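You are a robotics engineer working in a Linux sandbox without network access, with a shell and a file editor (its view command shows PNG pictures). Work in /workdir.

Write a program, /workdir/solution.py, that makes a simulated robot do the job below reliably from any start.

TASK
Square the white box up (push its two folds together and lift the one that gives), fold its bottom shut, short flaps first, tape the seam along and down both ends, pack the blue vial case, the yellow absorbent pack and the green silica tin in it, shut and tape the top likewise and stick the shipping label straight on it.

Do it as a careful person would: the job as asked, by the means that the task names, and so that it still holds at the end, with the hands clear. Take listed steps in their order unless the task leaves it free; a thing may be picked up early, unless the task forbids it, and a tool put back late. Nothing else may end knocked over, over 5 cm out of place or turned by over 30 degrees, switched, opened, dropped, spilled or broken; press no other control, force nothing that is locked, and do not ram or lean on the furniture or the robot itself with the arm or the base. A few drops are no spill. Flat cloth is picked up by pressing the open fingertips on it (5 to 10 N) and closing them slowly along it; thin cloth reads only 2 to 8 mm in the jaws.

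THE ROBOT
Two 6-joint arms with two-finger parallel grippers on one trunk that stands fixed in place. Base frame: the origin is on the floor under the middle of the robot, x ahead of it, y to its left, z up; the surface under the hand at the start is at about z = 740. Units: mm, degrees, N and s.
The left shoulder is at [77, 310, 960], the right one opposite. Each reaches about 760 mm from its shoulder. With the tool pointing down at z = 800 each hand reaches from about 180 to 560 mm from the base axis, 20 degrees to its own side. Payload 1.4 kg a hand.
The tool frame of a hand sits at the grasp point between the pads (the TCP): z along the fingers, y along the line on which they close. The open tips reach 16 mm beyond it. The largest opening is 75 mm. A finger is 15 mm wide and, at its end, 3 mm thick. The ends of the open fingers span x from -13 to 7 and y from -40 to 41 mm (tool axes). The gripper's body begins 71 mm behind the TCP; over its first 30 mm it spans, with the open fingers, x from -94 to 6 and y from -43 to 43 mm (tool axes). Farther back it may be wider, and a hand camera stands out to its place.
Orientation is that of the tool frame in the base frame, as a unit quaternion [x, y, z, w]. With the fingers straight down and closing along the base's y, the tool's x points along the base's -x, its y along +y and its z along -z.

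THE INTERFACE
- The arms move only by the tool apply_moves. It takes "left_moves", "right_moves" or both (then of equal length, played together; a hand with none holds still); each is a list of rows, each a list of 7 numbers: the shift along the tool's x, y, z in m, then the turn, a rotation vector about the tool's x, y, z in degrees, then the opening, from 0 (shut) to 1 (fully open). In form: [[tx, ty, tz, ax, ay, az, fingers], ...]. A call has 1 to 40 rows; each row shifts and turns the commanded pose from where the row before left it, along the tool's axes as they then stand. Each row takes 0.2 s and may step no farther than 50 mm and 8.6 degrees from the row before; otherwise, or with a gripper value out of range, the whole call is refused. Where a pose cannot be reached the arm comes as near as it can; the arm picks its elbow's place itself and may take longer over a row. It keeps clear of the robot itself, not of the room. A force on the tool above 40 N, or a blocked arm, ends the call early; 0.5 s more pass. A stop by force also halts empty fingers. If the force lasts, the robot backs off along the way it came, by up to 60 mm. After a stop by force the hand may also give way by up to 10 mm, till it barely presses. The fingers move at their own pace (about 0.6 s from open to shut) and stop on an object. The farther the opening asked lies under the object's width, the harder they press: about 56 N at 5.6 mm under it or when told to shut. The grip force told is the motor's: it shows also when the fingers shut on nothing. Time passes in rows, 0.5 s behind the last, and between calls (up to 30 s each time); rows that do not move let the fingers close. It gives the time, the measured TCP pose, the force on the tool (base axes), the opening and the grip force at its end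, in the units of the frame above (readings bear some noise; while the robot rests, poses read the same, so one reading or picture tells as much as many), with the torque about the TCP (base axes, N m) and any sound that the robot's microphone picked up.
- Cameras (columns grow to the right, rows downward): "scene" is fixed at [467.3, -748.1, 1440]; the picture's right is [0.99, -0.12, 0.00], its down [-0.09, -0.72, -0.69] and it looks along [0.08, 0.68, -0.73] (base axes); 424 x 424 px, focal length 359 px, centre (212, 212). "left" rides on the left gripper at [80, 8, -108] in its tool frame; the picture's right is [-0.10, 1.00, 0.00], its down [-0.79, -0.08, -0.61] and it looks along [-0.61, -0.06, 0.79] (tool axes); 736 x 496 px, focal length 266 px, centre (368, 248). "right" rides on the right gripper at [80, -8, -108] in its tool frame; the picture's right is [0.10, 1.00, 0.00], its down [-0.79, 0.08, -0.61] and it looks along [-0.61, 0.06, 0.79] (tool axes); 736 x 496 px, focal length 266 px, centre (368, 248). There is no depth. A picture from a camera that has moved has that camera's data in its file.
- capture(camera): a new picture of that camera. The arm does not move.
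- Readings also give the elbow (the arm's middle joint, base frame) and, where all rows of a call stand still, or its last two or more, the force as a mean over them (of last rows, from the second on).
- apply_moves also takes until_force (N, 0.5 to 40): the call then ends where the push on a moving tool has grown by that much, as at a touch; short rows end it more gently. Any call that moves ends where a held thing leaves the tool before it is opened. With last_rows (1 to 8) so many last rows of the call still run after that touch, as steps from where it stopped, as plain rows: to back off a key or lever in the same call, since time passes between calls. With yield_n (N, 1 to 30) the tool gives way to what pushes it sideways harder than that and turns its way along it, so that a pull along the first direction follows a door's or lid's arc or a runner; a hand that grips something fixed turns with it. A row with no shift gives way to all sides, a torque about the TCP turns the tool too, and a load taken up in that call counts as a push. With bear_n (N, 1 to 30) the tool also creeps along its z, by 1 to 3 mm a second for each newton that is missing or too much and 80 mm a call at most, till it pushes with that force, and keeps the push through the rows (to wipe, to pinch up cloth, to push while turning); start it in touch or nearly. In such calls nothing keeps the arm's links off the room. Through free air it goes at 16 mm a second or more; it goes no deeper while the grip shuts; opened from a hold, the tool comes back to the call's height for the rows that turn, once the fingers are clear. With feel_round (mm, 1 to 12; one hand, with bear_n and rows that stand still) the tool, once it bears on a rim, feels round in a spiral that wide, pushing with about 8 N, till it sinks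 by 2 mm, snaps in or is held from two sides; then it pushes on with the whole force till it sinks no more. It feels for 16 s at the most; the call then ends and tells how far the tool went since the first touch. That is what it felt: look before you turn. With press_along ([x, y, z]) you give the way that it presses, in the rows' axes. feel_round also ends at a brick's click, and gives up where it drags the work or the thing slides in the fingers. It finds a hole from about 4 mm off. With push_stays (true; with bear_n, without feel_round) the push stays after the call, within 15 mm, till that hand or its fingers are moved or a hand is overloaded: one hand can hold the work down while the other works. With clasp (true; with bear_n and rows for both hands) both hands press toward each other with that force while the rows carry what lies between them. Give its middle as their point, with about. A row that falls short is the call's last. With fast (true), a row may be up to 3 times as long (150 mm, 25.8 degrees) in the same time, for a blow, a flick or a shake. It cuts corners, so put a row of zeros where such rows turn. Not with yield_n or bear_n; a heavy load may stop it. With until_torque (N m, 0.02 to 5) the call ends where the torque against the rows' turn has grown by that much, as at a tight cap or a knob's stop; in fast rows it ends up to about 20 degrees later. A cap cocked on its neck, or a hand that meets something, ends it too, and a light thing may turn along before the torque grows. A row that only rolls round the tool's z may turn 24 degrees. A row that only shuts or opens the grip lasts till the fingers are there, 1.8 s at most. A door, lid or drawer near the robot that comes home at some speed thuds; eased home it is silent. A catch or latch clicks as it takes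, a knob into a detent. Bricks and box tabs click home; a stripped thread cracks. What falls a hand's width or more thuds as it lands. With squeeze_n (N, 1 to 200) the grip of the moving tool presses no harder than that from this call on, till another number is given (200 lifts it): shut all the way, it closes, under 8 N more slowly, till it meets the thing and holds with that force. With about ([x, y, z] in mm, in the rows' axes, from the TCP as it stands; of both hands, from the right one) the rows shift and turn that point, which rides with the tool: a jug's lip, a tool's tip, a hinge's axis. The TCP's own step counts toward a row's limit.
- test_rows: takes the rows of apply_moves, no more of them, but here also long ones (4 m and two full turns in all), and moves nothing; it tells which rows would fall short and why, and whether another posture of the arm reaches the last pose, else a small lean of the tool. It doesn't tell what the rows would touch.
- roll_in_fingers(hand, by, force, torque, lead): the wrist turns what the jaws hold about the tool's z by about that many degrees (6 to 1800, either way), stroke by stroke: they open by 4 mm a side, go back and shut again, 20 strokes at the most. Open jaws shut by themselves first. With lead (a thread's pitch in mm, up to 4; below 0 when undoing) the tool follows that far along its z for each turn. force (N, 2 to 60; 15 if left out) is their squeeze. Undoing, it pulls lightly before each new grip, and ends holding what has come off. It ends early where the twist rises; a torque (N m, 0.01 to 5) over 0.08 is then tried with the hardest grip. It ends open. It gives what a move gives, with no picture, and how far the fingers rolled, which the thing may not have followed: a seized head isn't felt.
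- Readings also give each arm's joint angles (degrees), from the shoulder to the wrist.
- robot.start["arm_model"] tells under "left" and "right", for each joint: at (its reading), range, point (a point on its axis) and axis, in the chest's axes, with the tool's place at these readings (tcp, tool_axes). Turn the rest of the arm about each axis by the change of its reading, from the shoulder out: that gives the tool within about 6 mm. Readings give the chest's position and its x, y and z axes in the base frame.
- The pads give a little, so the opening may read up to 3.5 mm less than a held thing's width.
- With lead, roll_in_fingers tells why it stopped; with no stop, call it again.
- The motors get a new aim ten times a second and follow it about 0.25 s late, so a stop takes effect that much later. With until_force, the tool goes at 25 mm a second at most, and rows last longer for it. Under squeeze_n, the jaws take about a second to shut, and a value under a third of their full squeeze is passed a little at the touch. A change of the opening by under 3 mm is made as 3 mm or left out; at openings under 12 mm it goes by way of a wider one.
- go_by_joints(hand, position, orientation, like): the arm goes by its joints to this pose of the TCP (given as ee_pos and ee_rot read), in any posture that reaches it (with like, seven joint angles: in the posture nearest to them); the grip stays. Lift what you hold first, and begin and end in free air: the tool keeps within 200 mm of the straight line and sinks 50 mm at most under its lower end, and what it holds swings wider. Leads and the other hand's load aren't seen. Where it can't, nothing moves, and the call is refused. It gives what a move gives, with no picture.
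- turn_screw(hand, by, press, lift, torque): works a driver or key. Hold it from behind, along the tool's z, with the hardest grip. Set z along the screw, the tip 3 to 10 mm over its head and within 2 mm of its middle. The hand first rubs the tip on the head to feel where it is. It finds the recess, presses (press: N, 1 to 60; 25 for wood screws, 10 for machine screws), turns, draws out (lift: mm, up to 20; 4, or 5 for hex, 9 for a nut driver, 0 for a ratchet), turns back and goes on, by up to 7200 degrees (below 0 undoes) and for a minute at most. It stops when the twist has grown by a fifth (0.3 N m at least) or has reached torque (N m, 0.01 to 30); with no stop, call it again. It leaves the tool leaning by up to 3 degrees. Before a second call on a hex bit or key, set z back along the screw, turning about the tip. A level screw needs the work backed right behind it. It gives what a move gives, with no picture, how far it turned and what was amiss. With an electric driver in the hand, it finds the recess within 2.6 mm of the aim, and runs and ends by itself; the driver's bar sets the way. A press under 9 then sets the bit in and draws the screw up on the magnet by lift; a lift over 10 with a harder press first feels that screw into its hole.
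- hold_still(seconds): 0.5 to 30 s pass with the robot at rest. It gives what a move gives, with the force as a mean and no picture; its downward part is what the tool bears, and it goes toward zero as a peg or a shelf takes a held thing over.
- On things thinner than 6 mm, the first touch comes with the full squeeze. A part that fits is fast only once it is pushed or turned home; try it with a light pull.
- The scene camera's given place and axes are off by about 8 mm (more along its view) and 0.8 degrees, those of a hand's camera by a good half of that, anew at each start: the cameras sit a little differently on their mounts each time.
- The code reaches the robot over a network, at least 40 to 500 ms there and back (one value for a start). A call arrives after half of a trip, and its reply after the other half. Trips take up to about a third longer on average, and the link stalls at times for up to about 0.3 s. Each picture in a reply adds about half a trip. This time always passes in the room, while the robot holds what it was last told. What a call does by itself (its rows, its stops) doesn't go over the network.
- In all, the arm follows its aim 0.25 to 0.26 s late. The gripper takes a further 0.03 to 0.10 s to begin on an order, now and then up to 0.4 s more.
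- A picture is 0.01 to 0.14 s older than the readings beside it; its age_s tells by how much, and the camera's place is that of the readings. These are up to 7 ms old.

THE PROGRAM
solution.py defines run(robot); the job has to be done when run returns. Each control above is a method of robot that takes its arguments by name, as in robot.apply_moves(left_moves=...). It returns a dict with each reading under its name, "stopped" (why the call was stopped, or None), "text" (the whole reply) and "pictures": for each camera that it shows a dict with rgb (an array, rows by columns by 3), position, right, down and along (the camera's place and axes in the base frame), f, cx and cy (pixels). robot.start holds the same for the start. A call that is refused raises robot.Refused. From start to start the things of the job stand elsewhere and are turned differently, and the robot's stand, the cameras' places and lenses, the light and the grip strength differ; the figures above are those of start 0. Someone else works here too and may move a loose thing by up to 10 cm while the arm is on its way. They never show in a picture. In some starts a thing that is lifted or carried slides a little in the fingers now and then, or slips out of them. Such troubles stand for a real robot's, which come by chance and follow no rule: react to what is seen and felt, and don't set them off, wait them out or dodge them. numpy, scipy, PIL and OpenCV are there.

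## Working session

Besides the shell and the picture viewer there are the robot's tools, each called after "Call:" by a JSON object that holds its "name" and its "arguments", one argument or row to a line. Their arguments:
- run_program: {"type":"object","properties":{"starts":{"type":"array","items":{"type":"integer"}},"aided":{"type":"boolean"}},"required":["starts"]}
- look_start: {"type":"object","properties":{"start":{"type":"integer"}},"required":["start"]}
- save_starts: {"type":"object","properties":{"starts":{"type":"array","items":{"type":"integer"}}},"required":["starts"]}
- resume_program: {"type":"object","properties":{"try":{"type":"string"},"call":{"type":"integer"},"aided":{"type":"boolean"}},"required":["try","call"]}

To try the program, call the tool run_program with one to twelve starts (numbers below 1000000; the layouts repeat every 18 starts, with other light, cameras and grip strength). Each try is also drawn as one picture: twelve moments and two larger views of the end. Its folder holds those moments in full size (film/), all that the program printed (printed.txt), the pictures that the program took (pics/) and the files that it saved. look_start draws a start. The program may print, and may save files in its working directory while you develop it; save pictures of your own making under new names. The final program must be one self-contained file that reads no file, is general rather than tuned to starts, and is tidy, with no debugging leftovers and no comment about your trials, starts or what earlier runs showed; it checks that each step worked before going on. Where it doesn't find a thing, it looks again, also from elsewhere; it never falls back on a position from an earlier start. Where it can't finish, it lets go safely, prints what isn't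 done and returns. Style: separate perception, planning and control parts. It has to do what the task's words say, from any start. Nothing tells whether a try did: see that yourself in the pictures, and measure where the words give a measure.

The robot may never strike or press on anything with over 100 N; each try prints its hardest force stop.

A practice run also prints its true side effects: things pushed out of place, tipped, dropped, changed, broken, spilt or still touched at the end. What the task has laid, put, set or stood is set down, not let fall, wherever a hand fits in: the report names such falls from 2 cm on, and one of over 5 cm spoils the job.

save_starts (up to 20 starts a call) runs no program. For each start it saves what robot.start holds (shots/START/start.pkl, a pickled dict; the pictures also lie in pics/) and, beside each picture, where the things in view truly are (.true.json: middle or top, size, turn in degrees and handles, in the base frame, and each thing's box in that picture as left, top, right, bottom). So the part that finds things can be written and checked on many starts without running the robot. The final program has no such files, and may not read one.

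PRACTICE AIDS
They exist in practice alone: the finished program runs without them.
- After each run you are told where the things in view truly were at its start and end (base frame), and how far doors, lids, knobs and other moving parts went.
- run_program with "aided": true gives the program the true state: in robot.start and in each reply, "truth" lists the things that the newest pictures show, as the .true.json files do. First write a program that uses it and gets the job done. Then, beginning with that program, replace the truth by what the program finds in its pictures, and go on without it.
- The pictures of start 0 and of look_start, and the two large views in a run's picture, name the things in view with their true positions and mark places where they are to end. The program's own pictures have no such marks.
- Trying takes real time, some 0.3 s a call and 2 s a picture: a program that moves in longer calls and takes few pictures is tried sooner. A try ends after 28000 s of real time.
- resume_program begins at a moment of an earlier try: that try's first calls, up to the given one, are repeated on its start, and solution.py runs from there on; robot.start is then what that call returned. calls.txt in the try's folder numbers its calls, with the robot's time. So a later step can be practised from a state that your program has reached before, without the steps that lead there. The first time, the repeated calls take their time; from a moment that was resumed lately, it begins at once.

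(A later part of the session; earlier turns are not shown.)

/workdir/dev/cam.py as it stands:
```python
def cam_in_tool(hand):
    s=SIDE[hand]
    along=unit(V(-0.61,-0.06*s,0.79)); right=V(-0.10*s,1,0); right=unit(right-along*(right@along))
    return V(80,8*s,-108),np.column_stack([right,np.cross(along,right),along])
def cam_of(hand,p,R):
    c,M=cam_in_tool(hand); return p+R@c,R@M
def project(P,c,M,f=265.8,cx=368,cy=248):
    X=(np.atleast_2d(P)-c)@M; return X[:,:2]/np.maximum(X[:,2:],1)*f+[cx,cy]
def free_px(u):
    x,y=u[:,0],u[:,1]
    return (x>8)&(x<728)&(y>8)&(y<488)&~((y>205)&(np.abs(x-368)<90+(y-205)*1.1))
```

```bash
cd /workdir/runs; for r in 038 039 040; do echo "--- $r"; sed -n '/^def run/,$p' ${r}_start4/solution.py; done; echo; cat ../dev/e1.py ../dev/e2.py; for r in 022 027; do echo "--- $r"; sed -n '/^def run/,$p' ${r}_start4/solution.py; done
```

```text
--- 038
def run(robot):
    b=Bot(robot); b.restore('027_start4/state'); b.verbose=False
    c=V(520,-27,818); Rb=Rz(-3); off=12
    def both(c,Rb,g,depth=55): return {h:(*pinch_pose(h,c,Rb,off,depth,12),g) for h in SIDE}
    def seq(L): return {h:[l[h] for l in L] for h in SIDE}
    def lk(): b.look(); print(on_walls(b)[:60])
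    b.move(right=(V(450,-260,900),None,0))
    b.goq(**both(c+V(0,0,25),Rb,0.6,-25)); lk()
    b.move(**both(c,Rb,0.6,-15),step=10)
    b.move(**both(c,Rb,0.6),step=10); lk(); b.verbose=True
    b.move(**both(c,Rb,0),squeeze_n=25); lk()
    b.move(**both(c+V(0,0,50),Rb,0),step=8); lk()
    L=[]
    for t in np.linspace(0,1,20)[1:]:
        R=Rz(-3*(1-t))@Ry(76*t); low=abs(R[2,0])*126+abs(R[2,2])*77
        L.append(both(V(520-115*t,-27*(1-t),740+low+50-38*t),R,0))
    b.move(**seq(L)); lk()
    b.save('air')
--- 039
def run(robot):
    b=Bot(robot); b.restore('027_start4/state'); b.verbose=False
    c=V(520,-27,818); Rb=Rz(-3); off=12
    def both(c,Rb,g,depth=55): return {h:(*pinch_pose(h,c,Rb,off,depth,12),g) for h in SIDE}
    def seq(L): return {h:[l[h] for l in L] for h in SIDE}
    def lk(): b.look(); print(on_walls(b)[:60])
    b.look(); set_box(b)
    b.move(right=[(V(450,-260,900),None,0),(V(330,-250,900),None,0)])
    b.goq(**both(c+V(0,0,25),Rb,0.6,-35)); lk(); no_box(b)
    b.move(**both(c,Rb,0.6,-15),step=10)
    b.move(**both(c,Rb,0.6),step=10); lk(); b.verbose=True
    b.move(**both(c,Rb,0),squeeze_n=25); lk()
    b.move(**both(c+V(0,0,50),Rb,0),step=8); lk()
    L=[]
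    for t in np.linspace(0,1,20)[1:]:
        R=Rz(-3*(1-t))@Ry(76*t); low=abs(R[2,0])*126+abs(R[2,2])*77
        L.append(both(V(520-115*t,-27*(1-t),740+low+50-38*t),R,0))
    b.move(**seq(L)); lk()
    b.save('air')
--- 040
def run(robot):
    b=Bot(robot); b.restore('039_start4/air'); b.verbose=False
    def lk(): b.look(); print(on_walls(b)[:50])
    for h in SIDE: b.cmd[h]=(b.cmd[h][0]+V(6,0,4),b.cmd[h][1])
    b.move(**{h:(*b.cmd[h],0) for h in SIDE}); lk()
    for h in SIDE:
        p,R=b.cmd[h]; p=p+V(-5,0,-8)
        b.move(**{h:[(None,None,0.25)]*2+[(p,Ry(-24)@R,0.25)]})
        b.move(**{h:(None,None,0)},squeeze_n=25); lk()
    c,e,d,z=boxpose(things(b)); a=np.degrees(np.arctan2(z[0],-z[2])); print(a)
    P0={h:b.cmd[h] for h in SIDE}
    def both(c2,t,g=0): return {h:(c2+Ry(t)@(p-c),Ry(t)@R,g) for h,(p,R) in P0.items()}
    b.move(**both(c+V(0,0,15),0),step=5)
    b.move(**both(V(425,0,885),a),step=8,turn=3); lk()
    b.move(**both(V(425,0,866),a),step=4); lk()
    b.move(**both(V(425,0,866),a,0.5)); lk()
    b.save()

def run(robot):
    b=Bot(robot)
    RL=tilt(-90,30,0); RR=tilt(70,37,0)
    T=b.look(); y=T['white box back wall']['centre'][1]+150; x=T['white box back wall']['centre'][0]
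    L=V(x,y+110,754); Rr=V(x,y-260,759)
    b.verbose=False
    b.move(left=(L+V(0,18,20),RL,0),right=(Rr+V(0,-22,20),RR,0),tag='near')
    b.move(left=(L+V(0,18,-1),RL,0),right=(Rr+V(0,-20,0),RR,0),step=4,tag='down')
    b.move(left=(L+V(0,9,-1),RL,0),right=(Rr+V(0,-12,0),RR,0),step=3,tag='in')
    F=20
    b.move(left=(None,None,0,V(0,-F,-1)),right=(None,None,0,V(0,F,0)),tag='push')
    b.verbose=True
    def arc(a): return V(x,y-110-150*np.cos(np.radians(a))-12,754+150*np.sin(np.radians(a)))
    for a,F in ((12,15),(25,8),(45,3),(65,0),(80,0),(90,0),(100,0)):
        b.move(left=(None,None,0,V(0,-F,-1)),right=(arc(a),RR,0,V(0,F,0)),step=6,tag=f'a{a}')
        b.look()
    b.save()
    for a in (90,80,70,60,50,40):
        b.move(right=(arc(a)+V(0,0,-8),RR,0),step=6,tag=f'a{a}')
        b.look()
def run(robot):
    b=Bot(robot); b.restore('022_start4/state'); b.verbose=False
    RL=tilt(-90,27,0); RR=tilt(15,25,0); x=503; y=-46
    def cr(a,y): return V(x,y-110-150*np.cos(np.radians(a)),743.5+150*np.sin(np.radians(a)))
    def hand(a,dy=0,out=0):
        n=V(0,-np.sin(np.radians(a)),-np.cos(np.radians(a))); t=V(0,-np.cos(np.radians(a)),np.sin(np.radians(a)))
        return cr(a,y+dy)+n*(out-7)*[1,1,0.3]-t*(12+max(0,a-85)*0.12)-RR[:,2]*15,RR,0
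    b.move(left=(b.cmd['left'][0]+V(0,0,12),RL,0),step=3)
    RL2=tilt(-65,52,-20); L=lambda dy:(V(x,y+dy+110-6,772)-RL2[:,2]*15,RL2,0)
    b.move(left=L(0),right=hand(90,0),step=6); b.look()
    b.move(left=L(-70),right=hand(90,-70),step=6); b.look()
    b.move(right=[hand(a,-70) for a in range(90,109,3)],step=8); b.look()
    b.move(left=[(L(-70)[0]+V(-40,90,60),RL2,0),(V(330,200,900),RL2,0)],step=20); b.look()
    for lo,hi in ((108,126),(126,150)):
        b.move(right=[hand(a,-70) for a in range(lo,hi+1,3)],step=8); b.look()
    b.move(right=[hand(a,-70,6) for a in range(150,105,-5)],step=8); b.look()
    b.move(right=[hand(a,-70,25) for a in range(105,65,-5)],step=8); b.look()
    b.save()
--- 022
def run(robot):
    b=Bot(robot)
    RL=tilt(-90,27,0); RR=tilt(15,20,0)
    T=b.look(); y=T['white box back wall']['centre'][1]+150; x=T['white box back wall']['centre'][0]
    L=V(x,y+110,754)
    def cr(a,y): return V(x,y-110-150*np.cos(np.radians(a)),743.5+150*np.sin(np.radians(a)))
    def hand(a,dy=0,out=0):
        n=V(0,-np.sin(np.radians(a)),-np.cos(np.radians(a))); t=V(0,-np.cos(np.radians(a)),np.sin(np.radians(a)))
        return cr(a,y+dy)+V(0,-4,-3)+n*(3+out)-t*min(a,100)*0.05*(a>60)-RR[:,2]*15,RR,0
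    b.verbose=False
    b.move(left=(L+V(0,18,20),RL,0),right=(hand(2)[0]+V(0,-10,25),RR,0),tag='near')
    b.move(left=(L+V(0,18,-1),RL,0),right=(hand(2)[0]+V(0,-10,2),RR,0),step=4,tag='down')
    b.move(left=(L+V(0,9,-1),RL,0),right=(hand(2)[0]+V(0,0,2),RR,0),step=3,tag='in')
    F=20
    b.move(left=(None,None,0,V(0,-F,-1)),right=(None,None,0,V(0,F,0)),tag='push'); b.show('push'); b.look()
    for a,F in ((12,16),(25,10),(45,4),(70,0),(90,0)):
        b.move(left=(None,None,0,V(0,-F,-1)),right=(*hand(a),V(0,F,0)),step=6,tag=f'a{a}')
        b.look()
    b.save()
    RL2=tilt(-90,58,0); tip=L+V(0,9,-1)+RL[:,2]*15
    b.move(left=(tip-RL[:,2]*15+V(0,-120,0),RL,0),right=hand(90,-115),step=8); b.look()
    b.move(left=(tip-RL2[:,2]*15+V(0,-120,1),RL2,0),right=hand(90,-115),step=8); b.look()
    b.move(right=[hand(a,-115) for a in range(90,116,5)],step=8); b.look()
    b.move(left=(b.cmd['left'][0]+V(0,150,40),RL2,0),step=20); b.look()
    b.save('over')
    for top in (130,150):
        b.move(right=[hand(a,-115) for a in range(115,top+1,5)],step=8); b.look('top')
        b.move(right=[hand(a,-115,3) for a in range(top,105,-5)],step=8); b.look()
    b.move(right=[hand(a,-115,6) for a in range(105,85,-5)],step=8); b.look()
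    b.move(right=[hand(a,-115,6) for a in range(85,55,-5)],step=8); b.look()
--- 027
def run(robot):
    b=Bot(robot); b.restore('026_start4/state'); b.verbose=False
    RR=tilt(65,48,20); tip=lambda x,y,z:(V(x,y,z)-RR[:,2]*15,RR,0)
    b.move(right=[(b.cmd['right'][0]+V(0,-25,10),None,0),tip(510,-340,860),tip(510,-300,790)],step=15); b.look()
    b.move(right=tip(510,-140,790),step=10); b.look()
    b.move(right=[tip(510,-175,790),tip(490,-200,840)],step=15); b.look()
    b.save()
```

```bash
cd /workdir/dev; cat calba.py; echo -----; cat calba2.py; echo -----; cat calba3.py; echo -----; cat calfit.py; ls ../runs | head -60 | tr '\n' ' '
```

```text
import pickle, cv2, numpy as np, sys, time
from kin import *
exec(open('cam.py').read())
from camerr import campose
from scipy.optimize import least_squares
from scipy.sparse import lil_matrix
np.set_printoptions(precision=2,suppress=True,linewidth=200)
log=pickle.load(open('../runs/005_start4/calib.pkl','rb')); cp=pickle.load(open('calposes.pkl','rb'))
keep=[i for i in range(len(log)) if cp[i][8]>50]
log=[log[i] for i in keep]; cp=[cp[i] for i in keep]
sift=cv2.SIFT_create(1500,contrastThreshold=0.02,enable_precise_upscale=True)
yy,xx=np.mgrid[:496,:736]; mask=(~((yy>200)&(np.abs(xx-368)<110+(yy-200)*1.0)&(np.abs(xx-368)<240))).astype(np.uint8)*255
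F=[]
for l in log:
    k,d=sift.detectAndCompute(cv2.cvtColor(l[5]['rgb'],cv2.COLOR_RGB2GRAY),mask)
    d=np.sqrt(d/d.sum(1,keepdims=True)); F.append((np.array([p.pt for p in k])+0.5,d))
def rays(u): 
    r=np.c_[(u-[368,248])/265.8,np.ones(len(u))]; return r/np.linalg.norm(r,axis=1)[:,None]
pairs=[]
for i in range(len(log)):
    for j in range(i):
        D=2-2*F[i][1]@F[j][1].T; o=np.argpartition(D,1,axis=1)[:,:2]; r=np.arange(len(D))
        ok=(D[r,o[:,0]]<0.55*D[r,o[:,1]])&(D.argmin(0)[o[:,0]]==r)
        a=rays(F[i][0][ok]); b=rays(F[j][0][o[ok,0]])
        t=unit(cp[i][5]-cp[j][5]); A=a@cp[i][6].T; B=b@cp[j][6].T
        e=np.cross(A,B)@t/np.sqrt((np.cross(A,t)**2).sum(1)+(np.cross(B,t)**2).sum(1))*266
        g=np.abs(e)<6
        if g.sum()>8: pairs.append((i,j,a[g],b[g]))
I=np.concatenate([[p[0]]*len(p[2]) for p in pairs]);J=np.concatenate([[p[1]]*len(p[2]) for p in pairs])
A=np.vstack([p[2] for p in pairs]);B=np.vstack([p[3] for p in pairs]); print(len(pairs),len(A))
pickle.dump((I,J,A,B,cp),open('calmatch.pkl','wb'))
-----
import pickle, numpy as np
from kin import *
exec(open('cam.py').read())
from scipy.optimize import least_squares
np.set_printoptions(precision=2,suppress=True,linewidth=200)
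I,J,A,B,cp=pickle.load(open('calmatch.pkl','rb')); n=len(cp)
def epi(C,M):
    a=np.einsum('nij,nj->ni',M[I],A); b=np.einsum('nij,nj->ni',M[J],B); t=C[I]-C[J]; t/=np.linalg.norm(t,axis=1)[:,None]
    return (np.cross(a,b)*t).sum(1)/np.sqrt((np.cross(a,t)**2).sum(1)+(np.cross(b,t)**2).sum(1))*266
BP=np.array([[369,-283,753],[372,83,748],[618,83,748],[621,-283,753]],float)
C1=np.array([c[5] for c in cp]);M1=np.array([c[6] for c in cp])
U=np.array([project(BP,c,M) for c,M in zip(C1,M1)])
def boxres(C,M): return np.clip(np.array([project(BP,c,m) for c,m in zip(C,M)])-U,-50,50).ravel()
def free(x):
    x=x.reshape(n,6); return C1+x[:,3:],Rot.from_rotvec(np.radians(x[:,:3])).as_matrix()@M1
def f(x):
    C,M=free(x); return np.r_[epi(C,M),boxres(C,M)*0.7]
r=least_squares(f,np.zeros(6*n),loss='cauchy',f_scale=.4,max_nfev=12,x_scale=np.tile([.2,.2,.2,1,1,1],n))
C2,M2=free(r.x); print('free',np.median(np.abs(epi(C2,M2))),np.median(np.abs(boxres(C2,M2))))
pickle.dump((C2,M2),open('calfree.pkl','wb'))
-----
import pickle, numpy as np
from kin import *
exec(open('cam.py').read())
from scipy.optimize import least_squares
np.set_printoptions(precision=2,suppress=True,linewidth=200)
I,J,A,B,cp=pickle.load(open('calmatch.pkl','rb')); C2,M2=pickle.load(open('calfree.pkl','rb'))
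AX=[2,1,1,1,0,2]
def grav(hand,q):
    F=chain(hand,q); pts=[((F[1][0]+F[2][0])/2,1.47,1),((F[2][0]+F[3][0])/2,0.98,2),((F[3][0]+F[4][0])/2,0.47,3),(F[4][0]+F[4][1]@V(0,0,10),0.4,4),(F[5][0]+F[5][1]@V(5,0,70),0.65,5)]
    t=np.zeros(6)
    for j in range(6):
        p,R=F[j]; ax=R[:,AX[j]]
        for c,m,l in pts:
            if l>=j: t[j]+=ax@np.cross((c-p)/1000,[0,0,-9.81*m])
    return t
for hand in SIDE:
    idx=[i for i,c in enumerate(cp) if c[0]==hand]
    Q=np.array([ik(hand,*cp[i][9]) for i in idx]); Qj=np.array([cp[i][1] for i in idx]); S=np.array([np.sign(cp[i][1]-cp[i][2]) for i in idx]); G=np.array([grav(hand,q) for q in Q])
    print(hand,'ik vs joints',np.abs(Q-Qj).max(0))
    # nominal camera
    d=np.array([np.r_[cp[i][9][1].T@(cp[i][3]-cp[i][9][0]),np.degrees(Rot.from_matrix((cp[i][9][1]@cam_in_tool(hand)[1]).T@cp[i][4]).as_rotvec())] for i in idx]); print(d.mean(0),d.std(0))
    def res(x,w=5):
        o=[]
        for k,i in enumerate(idx):
            q=Qj[k]+x[:6]+G[k]*x[12:18]+S[k]*x[18:24]+np.tanh(G[k]*5)*x[24:30]+x[30:36]*(Qj[k]-Qj.mean(0))/100
            p,R=fk(hand,q); c,M=cam_of(hand,p,R); c=c+R@x[6:9]; M=M@Rot.from_rotvec(np.radians(x[9:12])).as_matrix()
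            o.append(np.r_[C2[i]-c,w*np.degrees(Rot.from_matrix(M2[i]@M.T).as_rotvec())])
        return np.array(o)
    for name,use in (('off',[0]),('off+cam',[0,1]),('+sag',[0,1,2]),('+back',[0,1,3]),('+gback',[0,1,4]),('+scale',[0,1,5]),('all',[0,1,2,3,4,5])):
        m=np.repeat([k in use for k in range(6)],6)
        r=least_squares(lambda x:np.r_[res(x*m).ravel(),x*0.3],np.zeros(36),loss='soft_l1')
        e=res(r.x*m,1); print(' ',name,np.sqrt((e**2).mean(0)),'med',np.median(np.abs(e),0),r.x[m])
-----
import pickle, cv2, numpy as np, sys
from kin import *
exec(open('cam.py').read())
from camerr import campose
from scipy.optimize import least_squares
from scipy.ndimage import map_coordinates, gaussian_filter
np.set_printoptions(precision=1,suppress=True,linewidth=200)
log=pickle.load(open('../runs/005_start4/calib.pkl','rb'))
def segs(d=(0,0,0,0)):
    # outline of the upper layer, anticlockwise seen from above
    zl=lambda y: 747.5+(85-y)/150*5.3
    return [((369,-70,753),(369,-282,753)),((372,-283,753),(440,-283,753)),((550,-283,753),(618,-283,753)),((621,-282,753),(621,-70,753)),
            ((618,-60,zl(-60)),(618,80,zl(80))),((615,83,zl(83)),(548,83,zl(83))),((442,83,zl(83)),(375,83,zl(83))),((372,80,zl(80)),(372,-60,zl(-60)))]
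def sample(S,step=8):
    P=[];T=[];I=[]
    for k,(a,b) in enumerate(S):
        a=V(*a);b=V(*b);n=int(np.linalg.norm(b-a)/step)
        for t in (np.arange(n)+.5)/n: P.append(a+(b-a)*t);T.append(unit(b-a));I.append(k)
    return np.array(P),np.array(T),np.array(I)
P,T,I=sample(segs()); N=np.cross(T,[0,0,1.])
out=[];ims=[]
for hand,j,pose,q,q0,pic in log:
    c0,M0=campose(pic); g=gaussian_filter(pic['rgb'][:,:,2].astype(float),0.7)
    tcp=pose[0]
    def cm(x):
        R=Rot.from_rotvec(np.radians(x[:3])).as_matrix(); return tcp+x[3:]+R@(c0-tcp),R@M0
    # coarse: rotation search
    rng=np.random.default_rng(0); best=(-1e9,None)
    gb=gaussian_filter(pic['rgb'][:,:,2].astype(float),2)
    def score(x):
        c,M=cm(x); a=project(P-N*7,c,M); b=project(P+N*7,c,M)
        return np.minimum(map_coordinates(gb,a.T[::-1],order=1)-map_coordinates(gb,b.T[::-1],order=1,mode='nearest'),70).mean()
    X=np.c_[rng.normal(0,3.5,(2500,3)),np.zeros((2500,3))]; sc=np.array([score(x) for x in X]); x=X[sc.argmax()]; s=sc.max()
    for it in range(600):
        y=x+np.r_[rng.normal(0,.6,3),rng.normal(0,2,3)]; t=score(y)
        if t>s: x,s=y,t
    for rg in (8,5,3,2.5):
        c,M=cm(x); u=project(P,c,M); t=project(P+T,c,M)-u; n=np.c_[t[:,1],-t[:,0]]; n/=np.linalg.norm(n,axis=1)[:,None]
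        n*=np.sign(((project(P+N,c,M)-u)*n).sum(1))[:,None]
        ss=np.arange(-rg,rg+.01,.25); pts=u[:,None]+n[:,None]*ss[None,:,None]
        pr=map_coordinates(g,pts.transpose(2,0,1)[::-1]-0.5,order=3); d=pr[:,:-2]-pr[:,2:]; k=d.argmax(1)
        ok=(d.max(1)>8)&(u>3).all(1)&(u[:,0]<733)&(u[:,1]<493); e=u+n*ss[k+1][:,None]
        f=lambda x: np.r_[((project(P,*cm(x))-e)*n).sum(1)[ok],x[3:]/50]
        r=least_squares(f,x,loss='soft_l1',f_scale=.4); x=r.x
    res=r.fun[:-3]; 
    R=pose[1]
    print(hand,canon(hand,j),'rot',x[:3],'in tool',R.T@x[:3],'tcp',x[3:],'rms %.2f'%np.median(np.abs(res)),ok.sum(),[round(float(np.median(res[I[ok]==k])),1) if (I[ok]==k).any() else None for k in range(8)])
    out.append((hand,canon(hand,j),q0,c0,M0,*cm(x),np.median(np.abs(res)),ok.sum(),pose))
pickle.dump(out,open('calposes.pkl','wb'))
002_start4 003_start4 004_start4 005_start4 006_start4 007_start4 008_start4 009_start4 010_start4 011_start4 012_start4 013_start4 014_start4 015_start4 016_start4 017_start4 018_start4 019_start4 020_start4 021_start4 022_start4 023_start4 024_start4 025_start4 026_start4 027_start4 028_start4 029_start4 030_start4 031_start4 032_start4 033_start4 034_start4 035_start4 036_start4 037_start4 038_start4 039_start4 040_start4 041_start4 042_start4 043_start4 044_start4 045_start4 046_start4 047_start4 048_start4 049_start4 050_start4 051_start4 052_start4 053_start4 054_start4 
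```

```bash
cd /workdir/dev; wc -l *.py; cat kin.py cam.py geo.py
```

```text
   59 boxlib.py
   31 calba.py
   20 calba2.py
   32 calba3.py
   49 calfit.py
   11 cam.py
   18 camerr.py
    7 crop.py
   28 dry.py
   20 e1.py
   33 e10.py
   17 e11.py
   18 e2.py
   15 e3.py
   23 e4.py
   36 e5.py
   29 e6.py
   37 e7.py
   12 e8.py
    9 e9.py
   19 fitkin.py
   38 geo.py
   26 gunlib.py
   14 gunortho.py
   52 kin.py
   28 layouts.py
  113 lib0.py
   17 m.py
   11 ortho.py
   12 rel.py
   25 search1.py
   14 search2.py
   32 search3.py
   13 stiff.py
   13 t.py
   23 top.py
   11 two.py
   16 view.py
  981 total
import numpy as np
from scipy.spatial.transform import Rotation as Rot
def Rx(a):
    c,s=np.cos(np.radians(a)),np.sin(np.radians(a)); return np.array([[1,0,0],[0,c,-s],[0,s,c]])
def Ry(a):
    c,s=np.cos(np.radians(a)),np.sin(np.radians(a)); return np.array([[c,0,s],[0,1,0],[-s,0,c]])
def Rz(a):
    c,s=np.cos(np.radians(a)),np.sin(np.radians(a)); return np.array([[c,-s,0],[s,c,0],[0,0,1]])
def V(*a): return np.array(a,float)
def unit(v): v=np.asarray(v,float); return v/np.linalg.norm(v)
SIDE={'left':1.0,'right':-1.0}
LO=V(-148,-88,2,-88,-88,-118); HI=V(148,118,175,88,88,118)
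TOOL=V(44,0,166.3)
def canon(hand,j):
    s=-SIDE[hand]
    return V(s*j[0],j[1],j[3],j[4],s*(j[5]-90),s*j[6])
def uncanon(hand,q):
    s=-SIDE[hand]
    return [s*q[0],q[1],0.0,q[2],q[3],s*q[4]+90,s*q[5]]
def chain(hand,q):
    p=V(60,300*SIDE[hand],960); R=Rz(q[0]); F=[(p,R)]
    for d,r in ((V(20,0,0),Ry(q[1])),(V(0,0,264),Ry(q[2])),(V(-60,0,245),Ry(q[3])),(V(0,0,74),Rx(q[4])),(V(0,0,0),Rz(q[5])),(TOOL,np.eye(3))):
        p=p+R@d; R=R@r; F.append((p,R))
    return F
def fk(hand,q): return chain(hand,q)[-1]
def ik(hand,p,R):
    w=p-R@TOOL-V(60,300*SIDE[hand],960)
    a=np.degrees(np.arctan2(w[1],w[0]))
    L=Rz(-a)@R; z=L[:,2]
    phi=-np.degrees(np.arcsin(np.clip(z[1],-1,1))); th=np.degrees(np.arctan2(z[0],z[2]))
    if th<-60: th+=360
    r=np.hypot(w[0],w[1])-20-74*np.sin(np.radians(th)); h=w[2]-74*np.cos(np.radians(th))
    l1,l2=264.0,np.hypot(60,245); off=np.degrees(np.arctan2(60,245))
    c=(r*r+h*h-l1*l1-l2*l2)/(2*l1*l2)
    if abs(c)>1: return None
    e=np.degrees(np.arccos(c))
    q2=np.degrees(np.arctan2(r,h)-np.arctan2(l2*np.sin(np.radians(e)),l1+l2*c))
    q4=e+off
    M=(Ry(th)@Rx(phi)).T@L
    return V(a,q2,q4,th-q2-q4,phi,np.degrees(np.arctan2(M[1,0],M[0,0])))
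def margin(hand,p,R):
    q=ik(hand,p,R)
    if q is None: return -99
    m=np.minimum(q-LO,HI-q); m[2]=min(m[2],q[2]-20)
    return m.min()
def frame(z,x):
    z=unit(z); x=np.asarray(x,float); x=unit(x-z*(x@z)); return np.column_stack([x,np.cross(z,x),z])
DOWN=frame((0,0,-1),(-1,0,0))
def jac(hand,q,point=None):
    F=chain(hand,q); pt=F[-1][0] if point is None else point
    A=np.array([F[j][1][:,a] for j,a in enumerate((2,1,1,1,0,2))])
    return np.vstack([np.cross(A,(pt-np.array([f[0] for f in F[:6]]))/1000).T,A.T])
def cam_in_tool(hand):
    s=SIDE[hand]
    along=unit(V(-0.61,-0.06*s,0.79)); right=V(-0.10*s,1,0); right=unit(right-along*(right@along))
    return V(80,8*s,-108),np.column_stack([right,np.cross(along,right),along])
def cam_of(hand,p,R):
    c,M=cam_in_tool(hand); return p+R@c,R@M
def project(P,c,M,f=265.8,cx=368,cy=248):
    X=(np.atleast_2d(P)-c)@M; return X[:,:2]/np.maximum(X[:,2:],1)*f+[cx,cy]
def free_px(u):
    x,y=u[:,0],u[:,1]
    return (x>8)&(x<728)&(y>8)&(y<488)&~((y>205)&(np.abs(x-368)<90+(y-205)*1.1))
from scipy.spatial import cKDTree
def _line(a,b,step=9):
    a,b=np.asarray(a,float),np.asarray(b,float); return np.linspace(a,b,int(np.linalg.norm(b-a)/step)+2)
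def _finger():
    rings=[V((-12,0,16),(6,0,16),(6,3,16),(-12,3,16)),V((-33,0,-19),(6,0,-19),(6,10,-19),(-30,8,-19)),V((-55,0,-45),(6,0,-45),(6,19,-45),(-50,17,-45)),V((-94,0,-68),(6,0,-68),(6,27,-68),(-94,27,-68))]
    P=[]
    for a,b in zip(rings,rings[1:]):
        for t in np.linspace(0,1,4):
            r=a+(b-a)*t; P+=[_line(r[i],r[(i+1)%4],14) for i in range(4)]
    return np.unique(np.vstack(P).round(1),axis=0)
FINGER=_finger()
PALM=np.array([(x,y,z) for x in np.linspace(-88,0,7) for y in np.linspace(-39,39,6) for z in (-77,-95)])
def arm_shape(hand,q,opening):
    """spheres that fill the arm: centres, radii and part numbers (0 tips, 1 fingers, 2 palm, 3 camera, 4 wrist, 5 arm)"""
    F=chain(hand,q); p,R=F[-1]; s=SIDE[hand]; f=FINGER+V(0,opening*37.5,0); f=np.vstack([f,f*V(1,-1,1)])
    parts=[(f[f[:,2]>-3],0,0),(f[f[:,2]<=-3],0,1),(PALM,7,2),(_line((-10,0,-112),(80,8*s,-108)),6,3),(V((82,8*s,-110)),17,3),(_line((-44,0,-125),(-44,0,-166),14),35,4)]
    parts=[(p+P@R.T,r,k) for P,r,k in parts]
    (sh,_),(el,Re),(wp,Rp),(wy,Ry_)=F[1],F[2],F[3],F[4]
    parts+=[(_line(wy-Ry_[:,0]*45,wy+Ry_[:,0]*20,20),36,4),(_line(wp,wy,25),36,4),(_line(wp-Rp[:,1]*20,wp+Rp[:,1]*20,20),38,5),(_line(el+Re@V(-60,0,30),wp,25),36,5),(_line(sh,el,30),48,5)]
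    return np.vstack([P for P,r,k in parts]),np.concatenate([np.full(len(P),float(r)) for P,r,k in parts]),np.concatenate([np.full(len(P),k) for P,r,k in parts])
def block(c,size,R=np.eye(3)): return np.asarray(c,float),np.asarray(size,float)/2,R
def gap(P,r,B):
    d=np.abs((P-B[0])@B[2])-B[1]
    return np.linalg.norm(np.maximum(d,0),axis=1)+np.minimum(d.max(1),0)-r
def between(A,B):
    d=np.linalg.norm(A[0][:,None]-B[0][None],axis=2)-A[1][:,None]-B[1][None]; i,j=np.unravel_index(d.argmin(),d.shape); return d[i,j],A[2][i],B[2][j]
GUNPTS=[(_line((-145,-18,0),(-28,-18,0),12),15),(np.array([(38.5+40*np.cos(a),10+40*np.sin(a),w) for a in np.arange(0,6.28,0.35) for w in (-15,0,13)]),15),(_line((143.5,-50,-17),(143.5,-50,15)),12),(_line((127,-25,-22),(127,-25,20)),5),(_line((70,-20,-25),(135,-45,-25)),6)]
def gun_shape(o,R):
    return o+np.vstack([P for P,r in GUNPTS])@R.T,np.concatenate([np.full(len(P),float(r)) for P,r in GUNPTS]),np.concatenate([np.full(len(P),6+k) for k,(P,r) in enumerate(GUNPTS)])
def carton(c,R,a=90,bottom=(0,0),top=(0,0)):
    """blocks of a box whose frame has x along its length, y across and z from bottom to top; flap angles are (short, long)"""
    out={}; d=V(-np.cos(np.radians(a)),np.sin(np.radians(a)),0); e=V(1,0,0)
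    for name,mid,along,half,h,k in (('front',-d*75,e,110,51,1),('back',d*75,-e,110,51,1),('right',e*110,d,75,47,0),('left',-e*110,-d,75,47,0)):
        n=np.cross(V(0,0,1),along); M=np.column_stack([along,n,V(0,0,1)])
        out[name]=block(c+R@mid,(2*half,4,2*h),R@M)
        for end,s,ang in (('b',-1,bottom[k]),('t',1,top[k])):
            M2=M@Rx(-s*ang); out[name+end]=block(c+R@(mid+V(0,0,s*h)+M2[:,2]*s*37.5),(2*half-6,4,75),R@M2)
    return out
```

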